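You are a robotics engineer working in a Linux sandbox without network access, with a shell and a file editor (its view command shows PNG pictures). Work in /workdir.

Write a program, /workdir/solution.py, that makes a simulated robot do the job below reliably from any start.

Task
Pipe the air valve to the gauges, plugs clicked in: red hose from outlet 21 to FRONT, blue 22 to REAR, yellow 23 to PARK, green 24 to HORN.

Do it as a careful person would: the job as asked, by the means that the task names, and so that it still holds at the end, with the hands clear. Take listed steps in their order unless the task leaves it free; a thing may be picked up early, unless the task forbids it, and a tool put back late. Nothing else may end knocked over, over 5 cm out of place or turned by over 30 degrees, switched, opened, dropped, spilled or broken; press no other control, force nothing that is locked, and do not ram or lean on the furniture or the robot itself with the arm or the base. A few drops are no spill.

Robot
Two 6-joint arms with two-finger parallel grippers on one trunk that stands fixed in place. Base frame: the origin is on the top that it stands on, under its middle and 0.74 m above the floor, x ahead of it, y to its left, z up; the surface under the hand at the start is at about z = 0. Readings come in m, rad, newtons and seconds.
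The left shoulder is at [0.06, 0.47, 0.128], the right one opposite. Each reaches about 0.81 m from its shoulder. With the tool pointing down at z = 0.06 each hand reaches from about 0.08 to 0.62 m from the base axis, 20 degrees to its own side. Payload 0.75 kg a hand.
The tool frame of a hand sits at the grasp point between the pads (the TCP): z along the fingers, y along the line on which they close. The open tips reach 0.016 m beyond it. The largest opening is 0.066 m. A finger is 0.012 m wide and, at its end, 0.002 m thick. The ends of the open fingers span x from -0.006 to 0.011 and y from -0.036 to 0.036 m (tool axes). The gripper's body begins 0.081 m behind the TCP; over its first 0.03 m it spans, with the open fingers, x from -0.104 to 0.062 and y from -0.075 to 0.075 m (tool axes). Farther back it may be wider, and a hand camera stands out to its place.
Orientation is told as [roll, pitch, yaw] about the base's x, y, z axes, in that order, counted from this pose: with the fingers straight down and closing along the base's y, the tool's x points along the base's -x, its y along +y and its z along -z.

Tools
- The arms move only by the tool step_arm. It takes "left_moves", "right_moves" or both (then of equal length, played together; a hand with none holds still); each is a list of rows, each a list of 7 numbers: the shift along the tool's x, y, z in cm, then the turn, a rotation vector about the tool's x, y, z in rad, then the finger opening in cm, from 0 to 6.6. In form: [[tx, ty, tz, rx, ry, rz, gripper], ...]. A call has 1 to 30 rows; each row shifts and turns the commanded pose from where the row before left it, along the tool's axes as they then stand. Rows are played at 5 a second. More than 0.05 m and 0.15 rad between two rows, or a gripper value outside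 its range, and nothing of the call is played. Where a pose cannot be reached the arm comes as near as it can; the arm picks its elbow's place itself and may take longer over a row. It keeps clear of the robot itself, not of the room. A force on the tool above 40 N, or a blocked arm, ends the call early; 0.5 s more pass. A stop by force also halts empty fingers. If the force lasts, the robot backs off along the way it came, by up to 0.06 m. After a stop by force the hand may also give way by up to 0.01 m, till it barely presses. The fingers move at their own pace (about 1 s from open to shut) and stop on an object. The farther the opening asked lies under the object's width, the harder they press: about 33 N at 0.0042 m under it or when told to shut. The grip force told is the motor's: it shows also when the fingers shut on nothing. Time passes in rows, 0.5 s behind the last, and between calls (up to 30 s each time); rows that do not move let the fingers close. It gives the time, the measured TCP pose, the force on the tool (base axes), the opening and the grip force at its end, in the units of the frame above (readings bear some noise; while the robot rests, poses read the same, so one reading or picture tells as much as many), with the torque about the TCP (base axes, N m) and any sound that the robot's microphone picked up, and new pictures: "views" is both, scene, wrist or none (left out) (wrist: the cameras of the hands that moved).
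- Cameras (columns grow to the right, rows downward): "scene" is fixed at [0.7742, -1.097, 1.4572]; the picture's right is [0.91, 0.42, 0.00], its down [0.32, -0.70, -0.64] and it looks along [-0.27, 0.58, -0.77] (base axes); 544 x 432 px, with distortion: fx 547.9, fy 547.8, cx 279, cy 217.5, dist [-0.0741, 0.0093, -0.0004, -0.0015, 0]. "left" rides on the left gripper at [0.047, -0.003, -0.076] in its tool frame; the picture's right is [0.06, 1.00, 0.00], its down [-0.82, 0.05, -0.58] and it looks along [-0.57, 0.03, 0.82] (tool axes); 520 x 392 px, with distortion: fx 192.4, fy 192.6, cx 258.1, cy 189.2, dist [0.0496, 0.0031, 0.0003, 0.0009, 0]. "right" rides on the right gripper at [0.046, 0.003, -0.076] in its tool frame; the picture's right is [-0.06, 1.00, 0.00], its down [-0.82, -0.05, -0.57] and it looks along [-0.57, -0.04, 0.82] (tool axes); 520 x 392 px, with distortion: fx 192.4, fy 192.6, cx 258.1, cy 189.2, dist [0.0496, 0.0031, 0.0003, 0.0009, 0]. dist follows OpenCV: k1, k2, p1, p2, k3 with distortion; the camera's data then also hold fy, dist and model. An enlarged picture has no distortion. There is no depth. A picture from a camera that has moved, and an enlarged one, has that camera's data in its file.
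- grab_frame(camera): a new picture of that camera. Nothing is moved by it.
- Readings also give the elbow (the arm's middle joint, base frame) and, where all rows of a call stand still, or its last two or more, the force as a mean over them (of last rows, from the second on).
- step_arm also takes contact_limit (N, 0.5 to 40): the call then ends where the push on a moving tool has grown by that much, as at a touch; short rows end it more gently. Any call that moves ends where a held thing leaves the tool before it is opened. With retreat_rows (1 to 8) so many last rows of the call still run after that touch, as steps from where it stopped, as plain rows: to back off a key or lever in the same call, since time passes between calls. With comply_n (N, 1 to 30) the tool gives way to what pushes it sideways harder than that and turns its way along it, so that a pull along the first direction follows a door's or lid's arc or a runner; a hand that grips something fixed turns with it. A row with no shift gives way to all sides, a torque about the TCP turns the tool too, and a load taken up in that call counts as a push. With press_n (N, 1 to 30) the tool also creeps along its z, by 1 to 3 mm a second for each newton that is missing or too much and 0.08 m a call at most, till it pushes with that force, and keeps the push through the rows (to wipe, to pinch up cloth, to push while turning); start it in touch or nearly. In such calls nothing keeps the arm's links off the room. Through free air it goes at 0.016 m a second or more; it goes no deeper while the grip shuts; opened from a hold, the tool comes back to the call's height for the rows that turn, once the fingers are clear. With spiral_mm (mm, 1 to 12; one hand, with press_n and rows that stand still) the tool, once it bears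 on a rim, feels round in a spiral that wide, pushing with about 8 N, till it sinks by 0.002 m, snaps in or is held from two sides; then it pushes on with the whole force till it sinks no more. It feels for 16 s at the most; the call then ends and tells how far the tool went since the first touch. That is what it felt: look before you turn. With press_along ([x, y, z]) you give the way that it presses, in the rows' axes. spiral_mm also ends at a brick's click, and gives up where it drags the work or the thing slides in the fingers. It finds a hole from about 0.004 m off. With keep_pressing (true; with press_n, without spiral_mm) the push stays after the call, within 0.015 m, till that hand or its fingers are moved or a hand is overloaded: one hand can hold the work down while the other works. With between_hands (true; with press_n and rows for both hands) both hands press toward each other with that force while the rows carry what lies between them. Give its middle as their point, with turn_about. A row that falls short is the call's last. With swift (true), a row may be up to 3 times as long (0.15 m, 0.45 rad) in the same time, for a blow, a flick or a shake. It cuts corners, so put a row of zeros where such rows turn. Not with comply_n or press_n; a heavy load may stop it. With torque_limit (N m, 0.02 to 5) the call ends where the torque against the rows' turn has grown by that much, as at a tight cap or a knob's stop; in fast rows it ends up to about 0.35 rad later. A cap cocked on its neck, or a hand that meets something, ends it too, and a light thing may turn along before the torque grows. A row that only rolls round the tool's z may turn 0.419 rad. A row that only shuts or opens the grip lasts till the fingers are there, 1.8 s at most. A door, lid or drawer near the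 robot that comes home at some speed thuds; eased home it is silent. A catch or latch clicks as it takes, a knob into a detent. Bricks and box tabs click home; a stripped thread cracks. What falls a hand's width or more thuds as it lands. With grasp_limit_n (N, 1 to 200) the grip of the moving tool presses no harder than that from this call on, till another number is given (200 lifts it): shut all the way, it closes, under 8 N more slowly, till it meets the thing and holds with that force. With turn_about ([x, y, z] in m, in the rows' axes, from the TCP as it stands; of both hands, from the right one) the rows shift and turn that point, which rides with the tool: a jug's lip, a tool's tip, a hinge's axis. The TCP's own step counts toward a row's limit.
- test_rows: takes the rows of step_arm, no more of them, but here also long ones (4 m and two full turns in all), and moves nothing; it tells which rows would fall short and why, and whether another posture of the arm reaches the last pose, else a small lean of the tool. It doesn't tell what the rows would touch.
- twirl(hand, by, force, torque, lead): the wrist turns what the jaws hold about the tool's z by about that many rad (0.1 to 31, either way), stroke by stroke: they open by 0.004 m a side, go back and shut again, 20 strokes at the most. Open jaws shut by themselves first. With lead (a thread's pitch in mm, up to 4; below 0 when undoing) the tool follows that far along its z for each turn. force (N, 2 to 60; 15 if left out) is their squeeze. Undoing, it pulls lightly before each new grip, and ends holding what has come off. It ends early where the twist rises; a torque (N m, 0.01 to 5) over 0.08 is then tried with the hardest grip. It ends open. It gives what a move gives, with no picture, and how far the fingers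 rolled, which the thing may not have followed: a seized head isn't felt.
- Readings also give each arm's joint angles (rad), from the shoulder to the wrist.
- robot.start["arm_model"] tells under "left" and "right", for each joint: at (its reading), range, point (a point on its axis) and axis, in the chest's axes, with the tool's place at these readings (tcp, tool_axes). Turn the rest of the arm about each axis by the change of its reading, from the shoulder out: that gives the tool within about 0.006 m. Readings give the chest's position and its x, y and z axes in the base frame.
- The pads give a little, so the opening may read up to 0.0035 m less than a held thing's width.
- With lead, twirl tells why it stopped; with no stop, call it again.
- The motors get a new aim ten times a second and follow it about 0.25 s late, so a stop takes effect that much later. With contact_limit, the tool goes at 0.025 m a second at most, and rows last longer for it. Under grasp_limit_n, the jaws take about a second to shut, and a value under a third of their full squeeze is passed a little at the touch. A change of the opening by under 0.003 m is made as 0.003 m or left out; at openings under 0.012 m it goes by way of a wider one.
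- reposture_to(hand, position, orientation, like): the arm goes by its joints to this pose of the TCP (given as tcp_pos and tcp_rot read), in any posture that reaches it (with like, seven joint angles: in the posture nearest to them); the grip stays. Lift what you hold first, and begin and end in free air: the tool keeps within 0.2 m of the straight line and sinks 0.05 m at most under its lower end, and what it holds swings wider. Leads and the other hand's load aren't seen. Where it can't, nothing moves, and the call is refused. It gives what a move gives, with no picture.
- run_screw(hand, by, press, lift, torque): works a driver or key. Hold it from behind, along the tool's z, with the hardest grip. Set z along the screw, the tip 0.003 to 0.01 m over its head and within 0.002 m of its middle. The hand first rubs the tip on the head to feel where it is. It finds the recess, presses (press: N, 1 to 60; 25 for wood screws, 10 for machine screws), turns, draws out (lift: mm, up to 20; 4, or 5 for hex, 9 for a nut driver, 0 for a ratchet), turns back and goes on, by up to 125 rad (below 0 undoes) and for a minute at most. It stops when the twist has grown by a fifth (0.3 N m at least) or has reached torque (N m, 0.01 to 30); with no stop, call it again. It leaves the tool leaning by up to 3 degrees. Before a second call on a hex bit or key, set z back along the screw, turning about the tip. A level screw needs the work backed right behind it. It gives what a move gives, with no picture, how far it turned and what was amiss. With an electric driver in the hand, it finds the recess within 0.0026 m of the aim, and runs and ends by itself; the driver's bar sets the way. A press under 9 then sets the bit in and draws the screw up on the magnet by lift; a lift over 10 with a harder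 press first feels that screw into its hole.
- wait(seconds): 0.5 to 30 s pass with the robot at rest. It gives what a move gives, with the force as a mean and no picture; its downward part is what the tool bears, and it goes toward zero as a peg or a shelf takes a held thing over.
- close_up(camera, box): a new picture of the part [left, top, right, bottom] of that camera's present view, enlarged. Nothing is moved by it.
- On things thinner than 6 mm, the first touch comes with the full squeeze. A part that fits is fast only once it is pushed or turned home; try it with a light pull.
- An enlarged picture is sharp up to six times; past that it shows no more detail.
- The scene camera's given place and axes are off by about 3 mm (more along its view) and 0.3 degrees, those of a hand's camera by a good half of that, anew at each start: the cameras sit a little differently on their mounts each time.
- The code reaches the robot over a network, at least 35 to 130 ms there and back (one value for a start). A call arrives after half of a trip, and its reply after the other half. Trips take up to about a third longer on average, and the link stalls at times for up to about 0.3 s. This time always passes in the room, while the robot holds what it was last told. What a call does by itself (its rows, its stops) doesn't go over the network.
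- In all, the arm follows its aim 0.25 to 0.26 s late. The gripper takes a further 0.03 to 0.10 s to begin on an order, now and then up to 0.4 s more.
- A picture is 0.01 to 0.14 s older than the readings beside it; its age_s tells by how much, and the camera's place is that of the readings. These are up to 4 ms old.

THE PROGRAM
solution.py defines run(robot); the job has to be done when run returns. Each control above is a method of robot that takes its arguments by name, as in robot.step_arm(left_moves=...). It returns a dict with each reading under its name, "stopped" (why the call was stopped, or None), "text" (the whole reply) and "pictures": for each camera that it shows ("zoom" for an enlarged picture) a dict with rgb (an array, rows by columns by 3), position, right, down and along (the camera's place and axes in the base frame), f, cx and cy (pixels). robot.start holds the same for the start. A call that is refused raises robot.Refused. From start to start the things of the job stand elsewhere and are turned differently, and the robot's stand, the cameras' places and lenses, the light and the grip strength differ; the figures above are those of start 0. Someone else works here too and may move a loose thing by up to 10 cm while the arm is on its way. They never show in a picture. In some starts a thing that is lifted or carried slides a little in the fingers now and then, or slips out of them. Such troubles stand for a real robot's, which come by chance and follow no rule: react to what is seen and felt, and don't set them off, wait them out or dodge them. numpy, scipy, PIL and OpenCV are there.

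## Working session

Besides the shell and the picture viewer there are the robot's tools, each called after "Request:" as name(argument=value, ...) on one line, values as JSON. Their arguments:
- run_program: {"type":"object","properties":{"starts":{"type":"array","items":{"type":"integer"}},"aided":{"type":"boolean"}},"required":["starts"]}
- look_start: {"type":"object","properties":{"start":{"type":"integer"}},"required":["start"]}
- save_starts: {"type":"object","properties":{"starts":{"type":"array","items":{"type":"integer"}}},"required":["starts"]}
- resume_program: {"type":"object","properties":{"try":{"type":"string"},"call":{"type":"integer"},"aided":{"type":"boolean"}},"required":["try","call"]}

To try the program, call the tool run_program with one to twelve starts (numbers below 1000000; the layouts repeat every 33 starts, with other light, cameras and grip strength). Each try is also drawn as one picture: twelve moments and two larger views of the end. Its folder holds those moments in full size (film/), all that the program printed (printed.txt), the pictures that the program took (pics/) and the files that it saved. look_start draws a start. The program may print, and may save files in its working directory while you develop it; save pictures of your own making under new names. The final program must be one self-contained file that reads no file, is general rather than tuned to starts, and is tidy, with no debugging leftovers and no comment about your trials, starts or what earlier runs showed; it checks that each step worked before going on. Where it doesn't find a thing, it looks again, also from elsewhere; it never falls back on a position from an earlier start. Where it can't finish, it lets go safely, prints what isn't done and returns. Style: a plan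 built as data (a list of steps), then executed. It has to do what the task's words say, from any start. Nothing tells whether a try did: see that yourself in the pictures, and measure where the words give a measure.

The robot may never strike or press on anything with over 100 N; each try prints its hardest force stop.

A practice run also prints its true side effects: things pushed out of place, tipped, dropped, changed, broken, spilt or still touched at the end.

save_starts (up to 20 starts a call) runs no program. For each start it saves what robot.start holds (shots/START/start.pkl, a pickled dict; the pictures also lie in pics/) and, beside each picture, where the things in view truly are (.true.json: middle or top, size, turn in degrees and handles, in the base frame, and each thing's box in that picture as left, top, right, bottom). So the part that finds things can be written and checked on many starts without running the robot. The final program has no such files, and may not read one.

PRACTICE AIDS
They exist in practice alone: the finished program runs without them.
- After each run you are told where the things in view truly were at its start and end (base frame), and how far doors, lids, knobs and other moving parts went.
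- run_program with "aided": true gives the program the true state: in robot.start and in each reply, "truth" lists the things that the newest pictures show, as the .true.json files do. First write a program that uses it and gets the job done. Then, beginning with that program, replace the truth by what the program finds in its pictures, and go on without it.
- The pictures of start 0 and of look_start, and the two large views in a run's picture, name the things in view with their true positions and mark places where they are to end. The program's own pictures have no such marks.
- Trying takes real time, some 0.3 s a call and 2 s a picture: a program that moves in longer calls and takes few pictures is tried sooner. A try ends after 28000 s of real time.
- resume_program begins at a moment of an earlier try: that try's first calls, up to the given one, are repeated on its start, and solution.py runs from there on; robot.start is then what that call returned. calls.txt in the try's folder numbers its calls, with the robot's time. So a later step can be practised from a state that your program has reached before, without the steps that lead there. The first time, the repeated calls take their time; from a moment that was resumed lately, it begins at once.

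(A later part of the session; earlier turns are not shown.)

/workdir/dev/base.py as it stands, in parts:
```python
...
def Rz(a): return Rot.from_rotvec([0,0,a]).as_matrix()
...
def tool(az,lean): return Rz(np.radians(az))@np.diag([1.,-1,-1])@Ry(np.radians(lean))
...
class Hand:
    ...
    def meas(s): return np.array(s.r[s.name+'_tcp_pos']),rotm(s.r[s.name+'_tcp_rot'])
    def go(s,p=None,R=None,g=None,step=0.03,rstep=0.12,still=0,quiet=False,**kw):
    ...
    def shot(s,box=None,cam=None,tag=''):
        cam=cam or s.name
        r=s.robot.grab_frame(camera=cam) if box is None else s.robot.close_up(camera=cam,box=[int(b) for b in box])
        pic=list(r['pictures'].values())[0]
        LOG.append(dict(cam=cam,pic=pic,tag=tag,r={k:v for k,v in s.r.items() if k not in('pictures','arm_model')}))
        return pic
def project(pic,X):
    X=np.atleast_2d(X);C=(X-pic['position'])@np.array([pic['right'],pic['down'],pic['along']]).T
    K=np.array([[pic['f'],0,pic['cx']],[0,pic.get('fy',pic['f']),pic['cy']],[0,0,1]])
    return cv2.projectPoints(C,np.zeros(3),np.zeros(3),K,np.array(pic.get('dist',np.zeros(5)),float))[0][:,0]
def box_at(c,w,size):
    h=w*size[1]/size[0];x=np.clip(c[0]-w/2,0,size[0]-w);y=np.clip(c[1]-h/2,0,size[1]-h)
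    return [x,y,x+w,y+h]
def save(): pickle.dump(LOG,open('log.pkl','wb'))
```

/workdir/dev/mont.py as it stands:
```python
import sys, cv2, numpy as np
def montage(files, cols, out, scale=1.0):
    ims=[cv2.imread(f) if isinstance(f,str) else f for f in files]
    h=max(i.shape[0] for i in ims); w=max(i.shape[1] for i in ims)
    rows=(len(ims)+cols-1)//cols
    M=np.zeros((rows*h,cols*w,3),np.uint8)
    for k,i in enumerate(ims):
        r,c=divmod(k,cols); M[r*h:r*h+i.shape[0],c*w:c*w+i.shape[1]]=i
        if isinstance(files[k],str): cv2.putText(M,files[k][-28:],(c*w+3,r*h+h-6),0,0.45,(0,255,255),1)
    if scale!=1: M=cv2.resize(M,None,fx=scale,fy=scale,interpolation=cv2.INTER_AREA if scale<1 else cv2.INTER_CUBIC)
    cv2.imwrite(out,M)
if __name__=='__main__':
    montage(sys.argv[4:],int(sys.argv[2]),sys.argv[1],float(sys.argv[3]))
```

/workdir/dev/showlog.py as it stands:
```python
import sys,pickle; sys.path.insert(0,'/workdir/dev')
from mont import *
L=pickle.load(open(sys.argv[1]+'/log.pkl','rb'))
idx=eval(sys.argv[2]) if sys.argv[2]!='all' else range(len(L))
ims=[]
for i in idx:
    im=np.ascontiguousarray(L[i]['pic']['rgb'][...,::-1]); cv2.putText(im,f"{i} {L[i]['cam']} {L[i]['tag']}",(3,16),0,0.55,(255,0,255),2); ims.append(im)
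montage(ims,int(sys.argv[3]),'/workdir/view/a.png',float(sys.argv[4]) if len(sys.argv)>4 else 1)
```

```bash
cd /workdir; echo $PYTHONPATH; python3 dev/ba2.py
```

```text
7 scene 0 [0, 1, 2, 3, 4, 5, 6, 7] rms 0.07 dp [0.3 0.4 0.9] dr [-0.2  0.1 -0.1] tool [-0.1 -0.1  0.2] dia 10.85
7 right 3 [5, 6, 7] rms 0.15 dp [ 2.6  1.9 -7.5] dr [ 1.3 -0.3 -3.3] tool [-0.2 -0.8  3.5] dia 10.51
7 right 4 [1, 3, 4, 5, 6] rms 0.05 dp [-2.1  5.1 -3.8] dr [ 0.5 -0.9 -3.7] tool [-0.8 -1.7  3.4] dia 11.59
7 right 5 [0, 1, 2, 3, 4, 5] rms 0.08 dp [-0.5  5.4 -2.2] dr [ 0.3 -0.9 -3.6] tool [-0.8 -1.8  3.1] dia 12.53
7 right 6 [0, 1, 2, 3] rms 0.04 dp [-1.   4.9 -2.5] dr [ 0.3 -0.9 -3.6] tool [-0.8 -1.7  3.2] dia 11.51
7 right 7 [1, 2, 3, 4] rms 0.03 dp [-1.7  5.8 -2.5] dr [ 1.6 -1.  -3.1] tool [-1.  -1.5  3.1] dia 15.01
7 right 8 [1, 2, 3] rms 0.02 dp [-1.2  5.  -2.6] dr [ 1.7 -0.8 -3. ] tool [-0.7 -1.4  3.2] dia 13.14
7 right 9 [0, 2, 3] rms 0.03 dp [-5.  -0.2 -1. ] dr [-0.1  0.1 -3.7] tool [-0.  -3.2  1.9] dia 11.03
7 right 10 [0, 1, 2, 3] rms 0.01 dp [-3.9  0.2 -1.5] dr [-0.2  0.3 -3.5] tool [ 0.1 -2.9  2. ] dia 11.0
7 right 13 [0, 1, 2] rms 0.01 dp [-3.5 -2.6 -2.3] dr [-1.8  1.  -3.1] tool [ 0.8 -2.6  2.5] dia 11.64
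7 right 14 [1, 2, 3] rms 0.01 dp [-3.6 -2.3 -1.7] dr [-2.   0.8 -3.1] tool [ 1.1 -2.6  2.5] dia 10.88
7 right 15 [0, 1, 2, 3, 4] rms 0.03 dp [-4.2  0.2 -3.1] dr [ 0.4 -0.8 -3.5] tool [-0.5 -2.6  2.4] dia 13.2
7 right 16 [0, 1, 2, 3] rms 0.02 dp [-4.   0.6 -3. ] dr [ 0.2 -0.8 -3.5] tool [-0.3 -2.7  2.5] dia 12.8
7 left 18 [3, 4, 5, 6, 7] rms 0.09 dp [6.  6.9 5. ] dr [-0.9  3.6 -0.6] tool [ 3.6 -1.1  0.1] dia 12.18
7 left 21 [5, 6, 7] rms 0.04 dp [-3.2  5.8 -1.6] dr [-1.6  2.4  3.6] tool [ 2.4  2.1 -3.3] dia 11.77
7 left 22 [5, 6, 7] rms 0.05 dp [-3.2  4.3 -1.7] dr [-1.3  2.5  3.9] tool [ 2.4  2.5 -3.3] dia 11.35
7 left 30 [4, 5, 6] rms 0.04 dp [-3.2  3.1  2.1] dr [-2.6  2.4  2.7] tool [-2.5 -0.4 -3.6] dia 10.94
5 scene 0 [0, 1, 2, 3, 4, 5, 6, 7] rms 0.08 dp [ 0.3 -0.5  0.2] dr [ 0.3 -0.3  0.1] tool [-0.4 -0.1 -0.1] dia 11.24
5 right 4 [3, 4, 5, 6, 7] rms 0.05 dp [ 0.2 -5.8  2. ] dr [2.1 0.3 3. ] tool [ 0.4  3.4 -1.3] dia 12.32
5 right 5 [0, 1, 2, 3, 4] rms 0.05 dp [ 1.5 -3.1  1.7] dr [1.9 0.1 2.5] tool [ 0.1  3.  -1. ] dia 13.42
5 right 6 [0, 1, 2, 3] rms 0.02 dp [ 2.4 -3.4  1.4] dr [1.9 0.5 2.5] tool [ 0.5  3.  -1. ] dia 11.71
5 right 7 [0, 1, 2, 3] rms 0.03 dp [ 1.1 -3.4  1.8] dr [1.  0.6 2.8] tool [ 0.7  2.8 -0.7] dia 14.06
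5 right 8 [0, 1, 2, 3] rms 0.03 dp [ 2.1 -4.   1.9] dr [1.1 0.9 2.8] tool [ 1.   2.9 -0.7] dia 12.52
5 right 10 [0, 1, 2, 3] rms 0.05 dp [4.4 1.1 1.5] dr [ 1.5 -1.6  1.7] tool [-1.5  0.7 -2.2] dia 11.1
5 right 13 [0, 1, 2] rms 0.01 dp [3.4 2.2 1.7] dr [ 2.5 -1.6  1.1] tool [-1.   0.4 -3. ] dia 12.68
5 right 14 [0, 1, 2, 3] rms 0.02 dp [3.3 2.1 2.2] dr [ 2.4 -1.9  1. ] tool [-0.7  0.3 -3.1] dia 11.13
5 right 15 [0, 1, 2, 3] rms 0.02 dp [ 2.6  1.1 -0.1] dr [1.9 0.2 2.6] tool [-1.9  1.8 -2. ] dia 14.63
5 right 16 [0, 1, 2, 3] rms 0.03 dp [ 3.2  1.  -0.6] dr [1.8 0.3 2.7] tool [-1.8  1.9 -1.9] dia 12.91
5 left 17 [3, 4, 5] rms 0.06 dp [0.  0.9 4.7] dr [-3.2  0.2 -1. ] tool [ 0.5 -3.1 -1.1] dia 10.78
5 left 18 [1, 3, 4, 5, 6, 7] rms 0.05 dp [-0.2 -3.6  2. ] dr [-1.8  0.6 -0.7] tool [ 0.7 -1.8 -0.5] dia 12.03
5 left 19 [5, 6, 7] rms 0.02 dp [-1.1 -4.5  1.1] dr [-1.8  0.4  0.3] tool [ 0.5 -1.3 -1.3] dia 11.97
5 left 20 [5, 6, 7] rms 0.02 dp [-1.2 -4.3  0.9] dr [-1.9  0.5  0.3] tool [ 0.7 -1.4 -1.3] dia 11.35
5 left 21 [4, 5, 6, 7] rms 0.04 dp [-1.7 -5.   0.6] dr [-1.4  0.7  0.1] tool [ 0.8 -0.7 -1.2] dia 12.63
5 left 22 [5, 6, 7] rms 0.01 dp [-1.8 -5.2  0.6] dr [-1.4  0.8  0.1] tool [ 0.9 -0.7 -1.2] dia 11.5
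5 left 28 [5, 6, 7] rms 0.03 dp [-0.3 -2.3  0.8] dr [-1.8  0.3  1. ] tool [-1.7  1.1  0.5] dia 10.86
5 left 29 [5, 6, 7] rms 0.03 dp [-1.7 -4.8 -0.3] dr [-1.3  1.   0.2] tool [-1.2 -0.8 -0.8] dia 12.28
5 left 30 [5, 6, 7] rms 0.02 dp [-1.8 -3.5 -0.8] dr [-1.7  1.   0.1] tool [-1.6 -0.9 -0.8] dia 11.52
[[ 0.0351 -0.1515  0.0588]
 [ 0.0346 -0.0916  0.0588]
 [-0.0248 -0.152   0.0587]
 [-0.0253 -0.0921  0.0587]
 [ 0.0238  0.0181  0.0589]
 [ 0.0233  0.073   0.059 ]
 [ 0.0229  0.1279  0.0591]
 [ 0.0224  0.1829  0.0592]]
```

```bash
cd /workdir; cat dev/base.py > solution.py; cat >> solution.py <<'EOF'
def ray(pic,uv):
    K=np.array([[pic['f'],0,pic['cx']],[0,pic.get('fy',pic['f']),pic['cy']],[0,0,1]])
    n=cv2.undistortPoints(np.array(uv,float).reshape(-1,1,2),K,np.array(pic.get('dist',np.zeros(5)),float))[:,0]
    return np.c_[n,np.ones(len(n))]@np.array([pic['right'],pic['down'],pic['along']])
def onplane(pic,uv,z):
    d=ray(pic,uv);return pic['position']+d*((z-pic['position'][2])/d[:,2])[:,None]
def findred(pic,guess):
    f=cv2.GaussianBlur(pic['rgb'].astype(np.float32),(0,0),1)
    m=((f[...,0]>1.9*f[...,1])&(f[...,0]>60)&(f[...,1]<1.5*f[...,2]+5)).astype(np.uint8)
    k=int(0.011*pic['f']/np.linalg.norm(pic['position']-guess))
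    b=cv2.morphologyEx(m,cv2.MORPH_OPEN,cv2.getStructuringElement(cv2.MORPH_ELLIPSE,(k,k)))
    yy,xx=np.nonzero(b);c=onplane(pic,[xx.mean(),yy.mean()],0.021)[0]
    yy,xx=np.nonzero(m);X=onplane(pic,np.c_[xx,yy],0.02);d=np.linalg.norm(X-c,axis=1)
    h=X[(d>0.018)&(d<0.028)].mean(0)
    return c,np.degrees(np.arctan2(*(c-h)[1::-1]))
def run(robot):
    T=robot.start['truth'];rig=[x for x in T if x['name'].endswith('rig')][0]
    rc=np.array([*rig['centre'][:2],0]);Y=Rz(np.radians(rig['yaw']-90))
    L=Hand(robot,'left');H=Hand(robot,'right');sc=robot.start['pictures']['scene']
    def scene(c,w,tag=''): H.shot(box_at(project(sc,c)[0],w/np.linalg.norm(sc['position']-c)*548,(544,432)),'scene',tag)
    L.go([0.3,0.35,0.25],tool(180,0))
    pl=[x for x in T if x['name']=='red hose plug'][0];c=np.array(pl['centre']);az=pl['yaw'];lean=38
    H.go(c+[0,0,0.16],tool(az,lean),3.6)
    def tcp(c,az,h): return np.array([c[0],c[1],0.0195])-tool(az,lean)@[0.001,0,0.011]+[0,0,h]
    for h in (0.06,0.03,0.018):
        H.go(tcp(c,az,h),tool(az,lean),step=0.015)
        pic=H.shot([190,70,330,176],tag='pre');c,az=findred(pic,c);print(c,az)
    off=H.p-H.meas()[0];off[2]=0
    H.go(tcp(c,az,-0.02)+off,tool(az,lean),step=0.002,contact_limit=5)
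    H.shot([190,70,330,176],tag='down');scene(c,0.2,'down');scene(c+[0,0.05,0.05],0.4,'down')
    H.go(still=2)
    H.go(g=0,still=2);H.shot([190,70,330,176],tag='grip');scene(c,0.15,'grip')
    H.go(H.p+[0,0,0.12],step=0.015);H.shot([190,70,330,176],tag='lift');scene(c+[0,0.2,0.05],0.8,'lift')
    port=rc+Y@[0.034,-0.152,0.059]
    Ri=tool(-90,lean-90)
    H.go(port+[0.05,0,0.13],Ri,step=0.015,rstep=0.1);H.shot([190,70,330,176],tag='turn');scene(c+[0,0.2,0.05],0.8,'turn')
    H.go(port+[0,0,0.055]-Ri@[0.001,0,0.011],Ri,step=0.015,rstep=0.1);H.shot([190,50,330,156],tag='hover');H.shot();scene(c+[0,0.2,0.05],0.8,'hover');scene(port+[0,0,0.03],0.2,'hover')
    save()
EOF
```

```text
(no output)
```

Request:
run_program(starts=[8], aided=true)

```text
start 8: the program crashed; ended at 8 s after 4 calls; force stops 0; side effects: none; picture: runs/005_start8/film.png
truly, at the start (base frame, m): red air hose middle [0.378, -0.034, 0.016]; red hose plug middle [0.383, -0.287, 0.019], turned -88.0 degrees; red hose plug middle [0.375, 0.22, 0.019], turned -87.0 degrees; blue air hose middle [0.458, -0.033, 0.016]; blue hose plug middle [0.463, -0.286, 0.019], turned -88.0 degrees; blue hose plug middle [0.455, 0.221, 0.019], turned -88.0 degrees; yellow air hose middle [0.339, -0.098, 0.016]; yellow hose plug middle [0.344, -0.352, 0.019], turned -88.0 degrees; yellow hose plug middle [0.336, 0.155, 0.019], turned -88.0 degrees; green air hose middle [0.419, -0.097, 0.016]; green hose plug middle [0.424, -0.351, 0.019], turned -88.0 degrees; green hose plug middle [0.416, 0.156, 0.019], turned -88.0 degrees; air valve test rig middle [0.233, -0.068, 0.058], turned 91.0 degrees; air valve job board middle [0.321, -0.067, 0.006], turned 91.0 degrees
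truly, at the end (base frame, m): red air hose middle [0.378, -0.034, 0.016]; red hose plug middle [0.383, -0.287, 0.019], turned -88.0 degrees; red hose plug middle [0.375, 0.22, 0.019], turned -87.0 degrees; blue air hose middle [0.458, -0.033, 0.016]; blue hose plug middle [0.463, -0.286, 0.019], turned -88.0 degrees; blue hose plug middle [0.455, 0.221, 0.019], turned -88.0 degrees; yellow air hose middle [0.339, -0.098, 0.016]; yellow hose plug middle [0.344, -0.352, 0.019], turned -88.0 degrees; yellow hose plug middle [0.336, 0.155, 0.019], turned -88.0 degrees; green air hose middle [0.419, -0.097, 0.016]; green hose plug middle [0.424, -0.351, 0.019], turned -88.0 degrees; green hose plug middle [0.416, 0.156, 0.019], turned -88.0 degrees; air valve job board middle [0.321, -0.067, 0.006], turned 91.0 degrees; air valve test rig middle [0.233, -0.068, 0.058], turned 91.0 degrees
ft t 2.0 pos [0.3014 0.3489 0.2485] err [ 1.4 -1.1 -1.5] [-0.5  0.2  0.2] F [2.4, -1.0, 0.8] w 0.066 0.0 None []
right t 5.5 pos [ 0.3819 -0.2833  0.1752] err [-1.1  3.7 -3.8] [ 0.3  0.4 -0.3] F [2.2, 2.3, -0.2] w 0.036 0.0 None []
right t 7.5 pos [ 0.3849 -0.2786  0.0925] err [2.2 0.8 4.9] [ 0.9 -0.2 -0. ] F [0.1, 0.3, 0.8] w 0.036 0.1 None []
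solution.py:59: RuntimeWarning: Mean of empty slice.
  yy,xx=np.nonzero(b);c=onplane(pic,[xx.mean(),yy.mean()],0.021)[0]
  ret = ret.dtype.type(ret / rcount)
solution.py:61: RuntimeWarning: Mean of empty slice.
  h=X[(d>0.018)&(d<0.028)].mean(0)
  ret = um.true_divide(
[nan nan nan] nan
  r = _umath_linalg.det(a, signature=signature)
Traceback (most recent call last):
  File "solution.py", line 73, in run
    H.go(tcp(c,az,h),tool(az,lean),step=0.015)
    ~~~~^^^^^^^^^^^^^^^^^^^^^^^^^^^^^^^^^^^^^^
  File "solution.py", line 24, in go
    rows=rows_to(s.p,s.R,p,R,s.g,step,rstep)+[[0,0,0,0,0,0,s.g]]*still
         ~~~~~~~^^^^^^^^^^^^^^^^^^^^^^^^^^^^
  File "solution.py", line 10, in rows_to
    rv=Rot.from_matrix(Ra.T@Rb).as_rotvec()
       ~~~~~~~~~~~~~~~^^^^^^^^^
  File "scipy/spatial/transform/_rotation.pyx", line 1159, in scipy.spatial.transform._rotation.Rotation.from_matrix
numpy.linalg.LinAlgError: SVD did not converge
```

```bash
cd /workdir; ls runs/005_start8/pics; cp runs/005_start8/pics/*zoom.png view/a.png; echo "fixed"; 
```

```text
000_left.json
000_left.png
000_right.json
000_right.png
000_scene.json
000_scene.png
005_zoom.json
005_zoom.png
fixed
```

View /workdir/view/a.png

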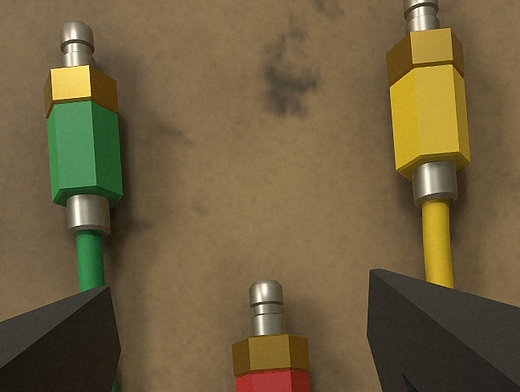

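```bash
cd /workdir; python3 - <<'EOF'
s=open('solution.py').read()
s=s.replace("H.go(tcp(c,az,h),tool(az,lean),step=0.015)\n        pic=H.shot([190,70,330,176],tag='pre')","r=H.go(tcp(c,az,h),tool(az,lean),step=0.015,views='wrist')\n        pic=H.shot(box_at(project(r['pictures']['right'],c)[0],160,(520,392)),tag='pre')")
s=s.replace("[190,70,330,176]","[175,85,345,213]").replace("[190,50,330,156]","[175,60,345,188]")
open('solution.py','w').write(s)
EOF
```

```text
(no output)
```

Request:
run_program(starts=[8], aided=true)

```text
start 8: the program ran to its end; ended at 25 s after 27 calls; force stops 0; side effects: air red hose a is still touched; picture: runs/006_start8/film.png
truly, at the start (base frame, m): red air hose middle [0.378, -0.034, 0.016]; red hose plug middle [0.383, -0.287, 0.019], turned -88.0 degrees; red hose plug middle [0.375, 0.22, 0.019], turned -87.0 degrees; blue air hose middle [0.458, -0.033, 0.016]; blue hose plug middle [0.463, -0.286, 0.019], turned -88.0 degrees; blue hose plug middle [0.455, 0.221, 0.019], turned -88.0 degrees; yellow air hose middle [0.339, -0.098, 0.016]; yellow hose plug middle [0.344, -0.352, 0.019], turned -88.0 degrees; yellow hose plug middle [0.336, 0.155, 0.019], turned -88.0 degrees; green air hose middle [0.419, -0.097, 0.016]; green hose plug middle [0.424, -0.351, 0.019], turned -88.0 degrees; green hose plug middle [0.416, 0.156, 0.019], turned -88.0 degrees; air valve test rig middle [0.233, -0.068, 0.058], turned 91.0 degrees; air valve job board middle [0.321, -0.067, 0.006], turned 91.0 degrees
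truly, at the end (base frame, m): red air hose middle [0.308, -0.048, 0.124]; red hose plug middle [0.271, -0.221, 0.109], turned 90.0 degrees; red hose plug middle [0.368, 0.165, 0.022], turned 73.0 degrees; blue air hose middle [0.458, -0.033, 0.016]; blue hose plug middle [0.463, -0.286, 0.019], turned -88.0 degrees; blue hose plug middle [0.455, 0.221, 0.019], turned -88.0 degrees; yellow air hose middle [0.339, -0.098, 0.016]; yellow hose plug middle [0.344, -0.352, 0.019], turned -88.0 degrees; yellow hose plug middle [0.336, 0.155, 0.019], turned -88.0 degrees; green air hose middle [0.419, -0.097, 0.016]; green hose plug middle [0.424, -0.351, 0.019], turned -88.0 degrees; green hose plug middle [0.416, 0.156, 0.019], turned -88.0 degrees; air valve test rig middle [0.233, -0.068, 0.058], turned 91.0 degrees; air valve job board middle [0.321, -0.067, 0.006], turned 91.0 degrees
left t 2.0 pos [0.3014 0.3489 0.2485] err [ 1.4 -1.1 -1.5] [-0.5  0.2  0.2] F [2.4, -1.0, 0.8] w 0.066 0.0 None []
right t 5.5 pos [ 0.3819 -0.2833  0.1752] err [-1.1  3.7 -3.8] [ 0.3  0.4 -0.3] F [2.2, 2.3, -0.2] w 0.036 0.0 None []
right t 7.5 pos [ 0.3849 -0.2786  0.0925] err [2.2 0.8 4.9] [ 0.9 -0.2 -0. ] F [0.1, 0.3, 0.8] w 0.036 0.1 None []
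[ 0.383  -0.2803  0.021 ] -87.95820388138957
right t 8.8 pos [ 0.3853 -0.2713  0.0625] err [2.5 1.5 4.9] [ 0.9 -0.3 -0.1] F [0.1, 0.0, 1.7] w 0.036 0.1 None []
[ 0.3836 -0.2802  0.021 ] -88.07435317964288
right t 9.7 pos [ 0.3856 -0.2702  0.0518] err [2.2 2.4 6.2] [ 1.  -0.2  0.2] F [0.6, -0.2, 1.0] w 0.036 0.0 None []
[ 0.3839 -0.2806  0.021 ] -87.71282591356535
right t 13.5 pos [ 0.3842 -0.2709  0.0264] err [ 2.8  4.6 18.8] [ 0.9 -0.3 -0.1] F [1.1, 0.9, 1.4] w 0.036 0.0 stopped in row 16 (right hand): the force on the tool changed by as much as was asked; the commanded pose now lies on the row's line, as far along as the tool got ["stopped in row 16 (right hand): the force on the tool changed by as much as was asked; the commanded pose now lies on the row's line, as far along as the tool got"]
right t 14.9 pos [ 0.3834 -0.2717  0.027 ] err [-0.8 -0.8  0.6] [-0.2  0.2 -0.2] F [-0.2, -0.7, 0.3] w 0.036 0.1 None []
right t 16.5 pos [ 0.3834 -0.2717  0.027 ] err [-0.8 -0.8  0.6] [-0.2  0.2 -0.2] F [0.3, -0.5, 0.7] w 0.0152 32.7 None []
right t 18.8 pos [ 0.3814 -0.2721  0.1386] err [-2.8 -1.2 -7.8] [-1.   1.1 -0.5] F [0.4, 1.5, -2.3] w 0.0152 33.1 None []
right t 22.8 pos [ 0.3175 -0.2191  0.1884] err [-2.1  0.3 -0.6] [-0.8  0.4  0.2] F [1.4, 1.2, -1.1] w 0.0152 32.9 None []
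right t 24.7 pos [ 0.2708 -0.2291  0.1227] err [ 1.2 -1.7  1.1] [-0.4  0.4 -0.2] F [1.4, -0.5, -0.7] w 0.0152 33.1 None []
```

```bash
cd /workdir; python3 dev/showlog.py runs/006_start8 "range(2,16)" 4 0.9
```

```text
(no output)
```

View /workdir/view/a.png

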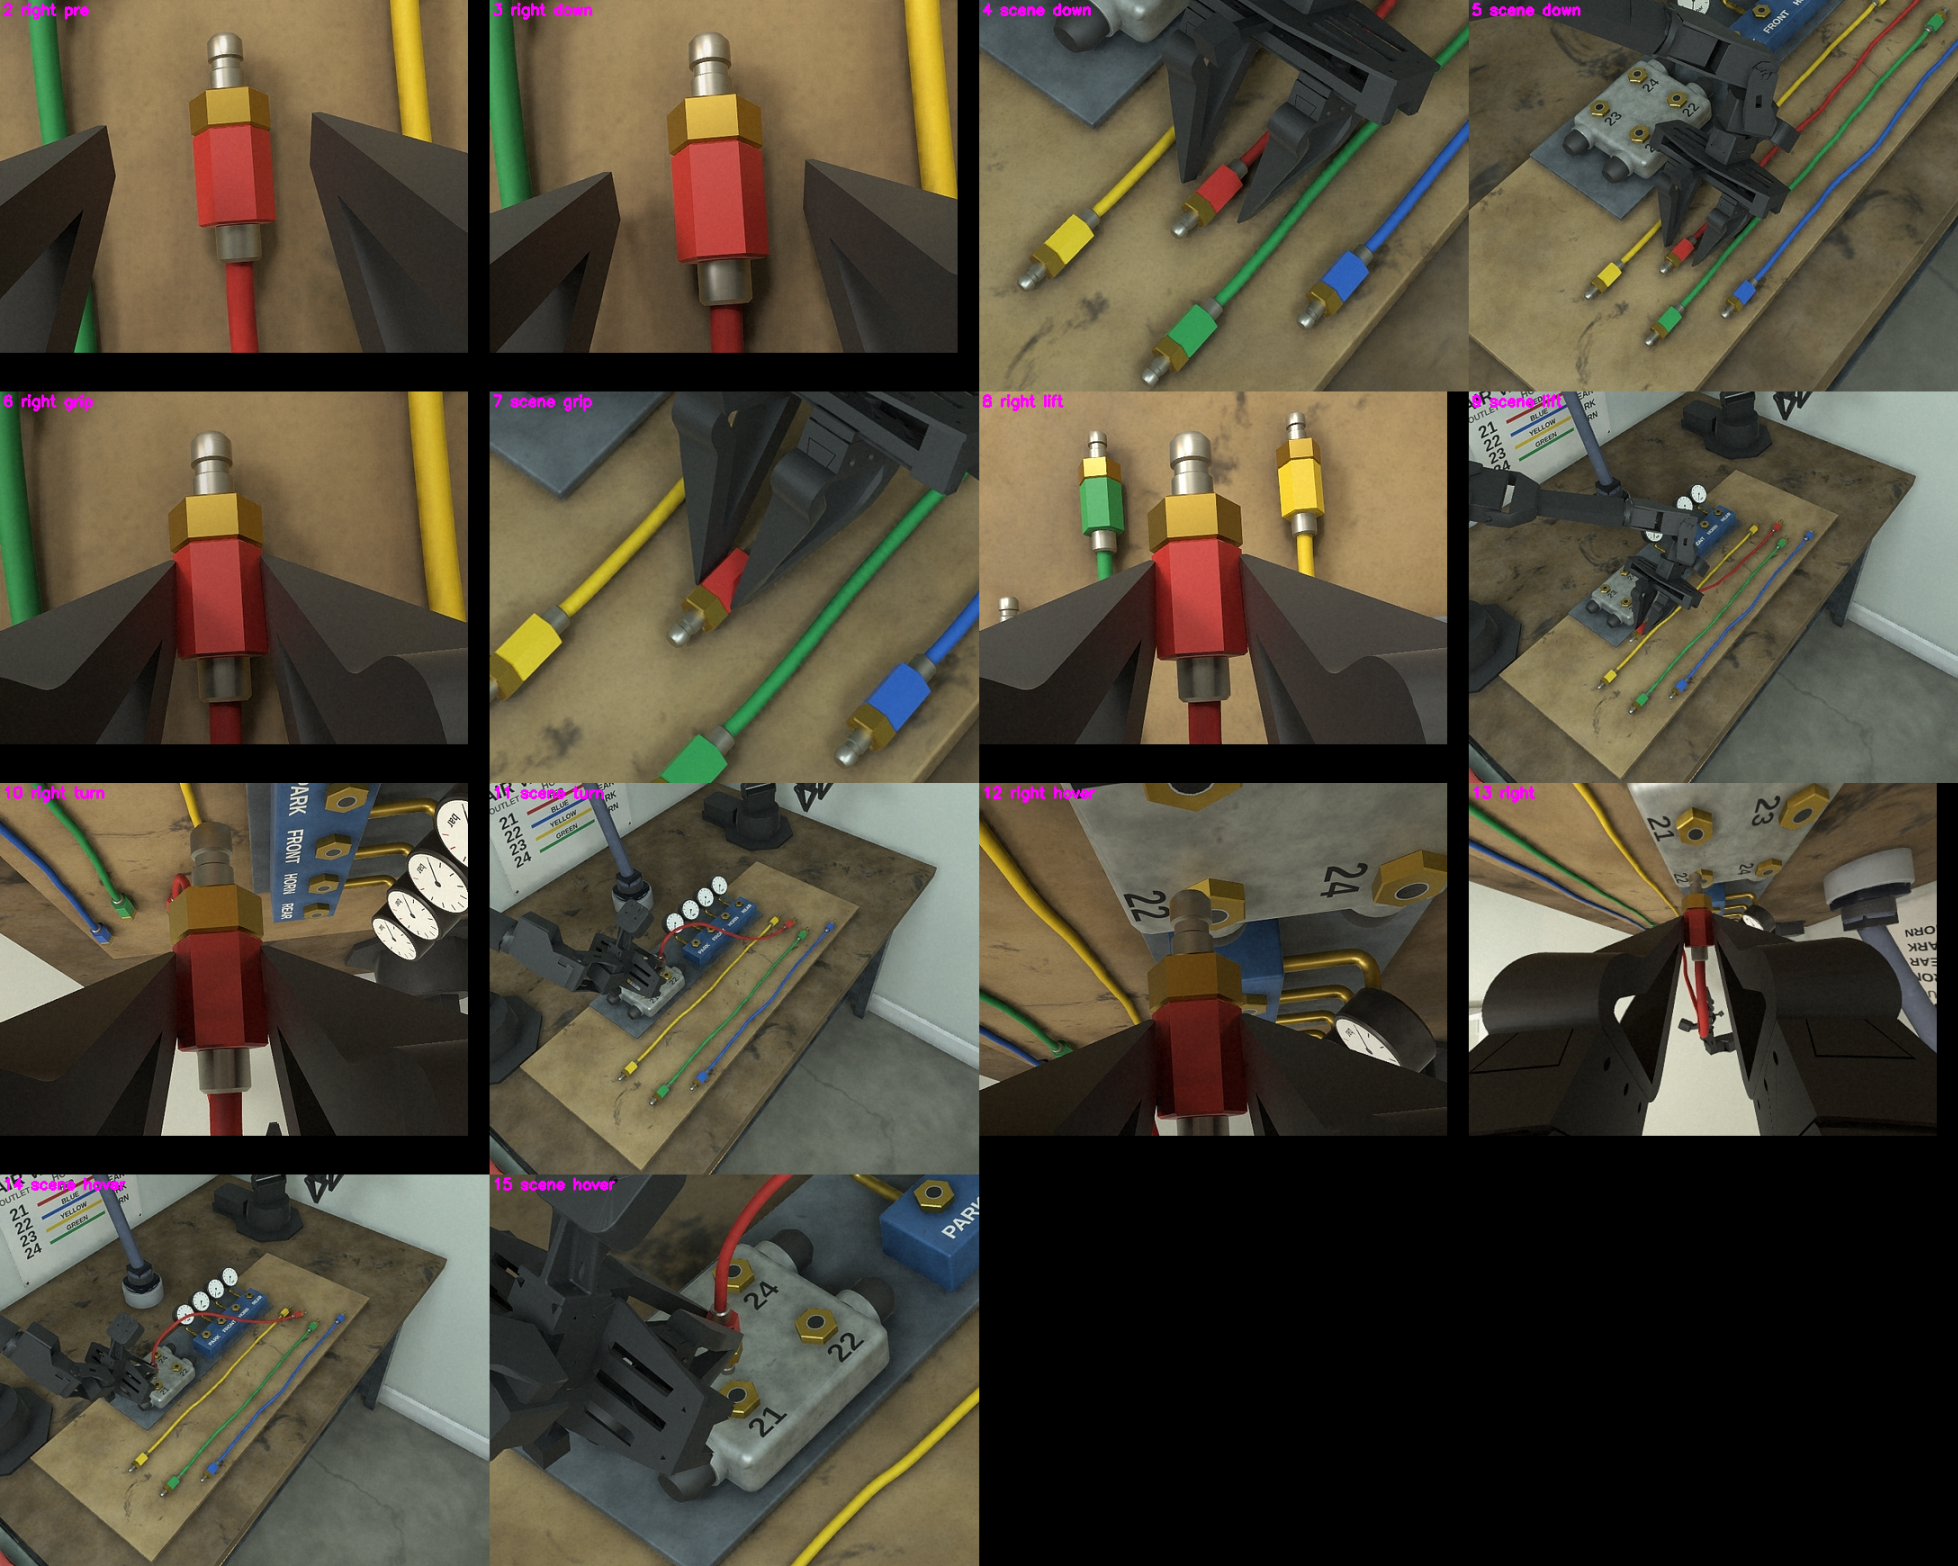

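```bash
cd /workdir
python3 - <<'EOF'
import pickle,cv2,numpy as np
L=pickle.load(open('runs/006_start8/log.pkl','rb'))
a=L[3]['pic'];print({k:v for k,v in a.items() if k!='rgb'})
A=cv2.resize(a['rgb'][20:360,170:340,::-1],None,fx=3,fy=3,interpolation=cv2.INTER_CUBIC)
L2=pickle.load(open('runs/004_start7/log.pkl','rb'))
b=L2[14]['pic'];B=cv2.resize(b['rgb'][10:180,200:340,::-1],None,fx=6,fy=6,interpolation=cv2.INTER_CUBIC)
cv2.imwrite('view/a.png',np.hstack([A,B]))
EOF
```

```text
{'position': array([ 0.3808, -0.2621,  0.1149]), 'right': array([-0.9991,  0.0094, -0.0417]), 'down': array([ 0.0109,  0.9994, -0.034 ]), 'along': array([ 0.0413, -0.0344, -0.9986]), 'f': 594.8, 'cx': 254.5, 'cy': 317.6, 'age_s': 0.044}
```

View /workdir/view/a.png

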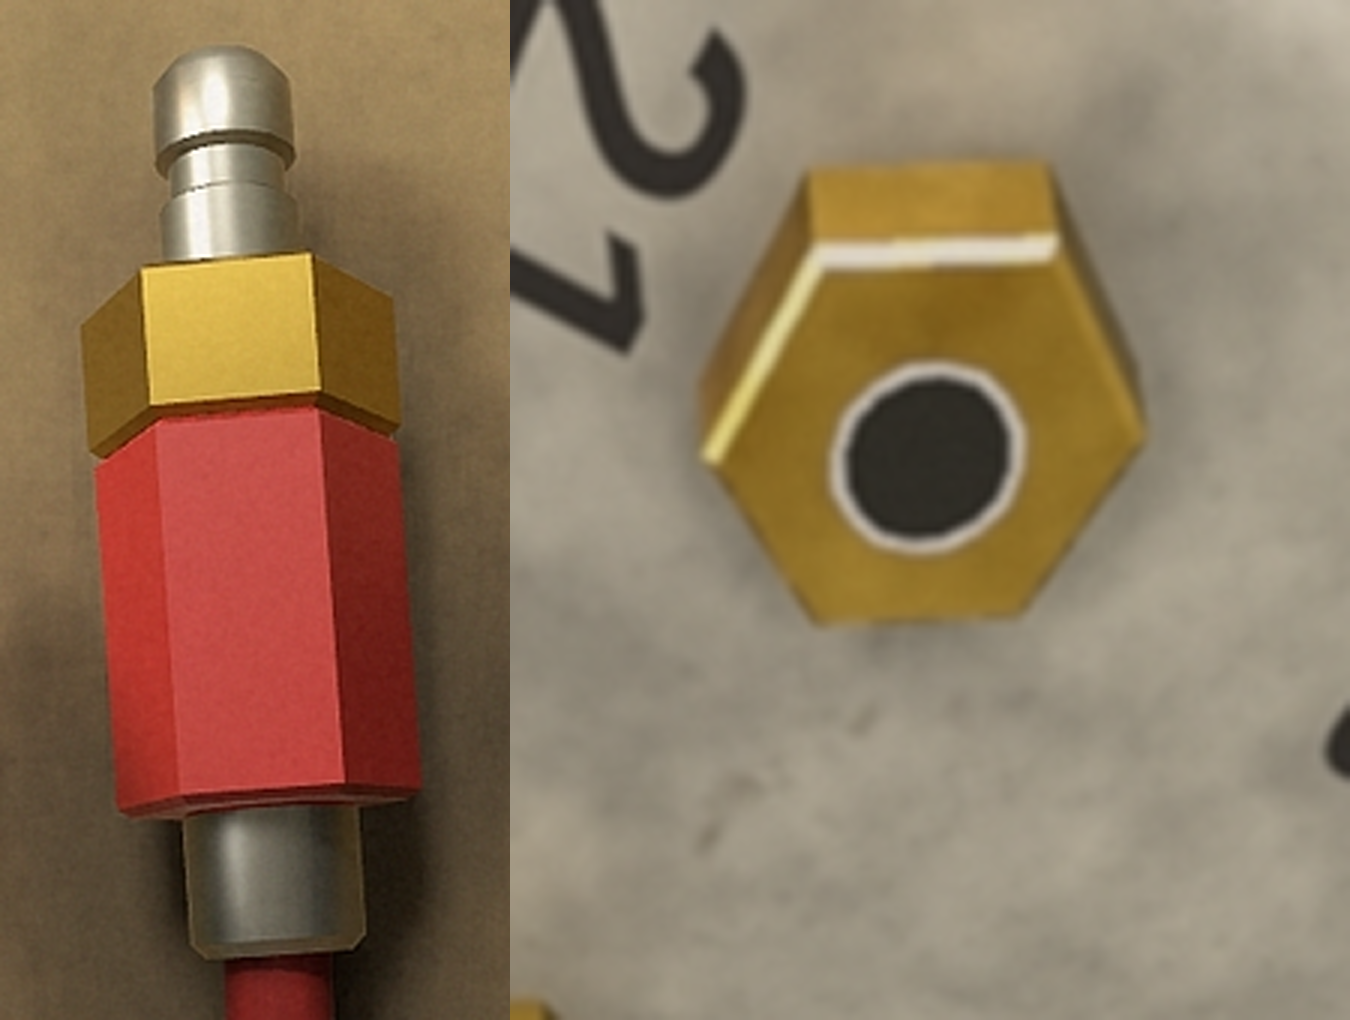

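```bash
cd /workdir; cat > dev/dims.py <<'EOF'
import sys; sys.path.insert(0,'/workdir/dev')
from base import *
from scipy.optimize import least_squares
L=pickle.load(open('runs/006_start8/log.pkl','rb'));p=L[3]['pic']
def px(a): return (np.array(a,float)+0.5)/3-0.5+[170,20]
# plug frame: z toward the nose, y across corners, x up (to camera)
def hexr(af,z):
    r=af/np.sqrt(3); return [[0,-r,z],[af/2,-r/2,z],[af/2,r/2,z],[0,r,z]]
obs=px([(82,327),(141,267),(313,253),(393,296),(90,455),(149,405),(320,392),(401,424),(97,467),(158,421),(322,408),(397,440),(117,807),(181,795),(344,783),(421,791)])
def proj(X,x):
    C=Rot.from_rotvec(x[:3]).apply(np.array(X)@np.array([[0,0,-1],[1,0,0],[0,-1,0]]))+x[3:6]
    return C[:,:2]/C[:,2:]*p['f']+[p['cx'],p['cy']]
def res(x):
    X=hexr(x[6],0)+hexr(x[6],-x[7])+hexr(15,-x[8])+hexr(15,-x[9])
    return (proj(X,x)-obs).ravel()
r=least_squares(res,[0,0,0,0,-30,95,15.5,7,8,27]);x=r.x;print(x,np.std(r.fun))
for nm,a,b in (('bulb0',(154,95),(292,85)),('bulb1',(156,165),(297,155)),('groove',(170,190),(286,180)),('neck',(162,250),(299,240)),('fer0',(183,820),(361,810)),('fer1',(190,943),(365,933)),('hose',(226,1000),(333,995)),('tip',(205,50),(240,47))):
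    q=least_squares(lambda u:(proj([[0,u[2]-u[0],u[1]],[0,u[2]+u[0],u[1]]],x)-px([a,b])).ravel(),[4,0,0]);print(nm,q.x)
for nm,a,rr in (('fer end',(278,956),4.3),('fer edge',(278,940),5),('bulb back',(226,132),4),('neck front',(228,184),3.8),('tip',(222,45),2),('tip',(222,45),3)):
    q=least_squares(lambda u:(proj([[rr,u[1],u[0]]],x)-px([a])).ravel(),[0,0]);print(nm,q.x)
EOF
python3 dev/dims.py
```

```text
[ -0.0262   0.0578  -0.0673  -1.0235 -33.4232 102.4261  15.5988   7.417    8.2129  28.1253] 0.5065926749697208
bulb0 [ 3.9863 12.9064  0.0579]
bulb1 [ 4.0685  8.8226 -0.0107]
groove [ 3.3506  7.3651 -0.0177]
neck [ 3.9494  3.8769 -0.1071]
fer0 [  5.0797 -29.0184   0.0783]
fer1 [  4.9859 -36.025   -0.0765]
hose [  3.044  -39.4027  -0.1802]
tip [ 1.0127 15.3231  0.1973]
fer end [-37.0146   0.0958]
fer edge [-36.1473   0.1859]
bulb back [8.6059 0.2549]
neck front [5.7843 0.1641]
tip [14.5071  0.2692]
tip [13.9959  0.3125]
```

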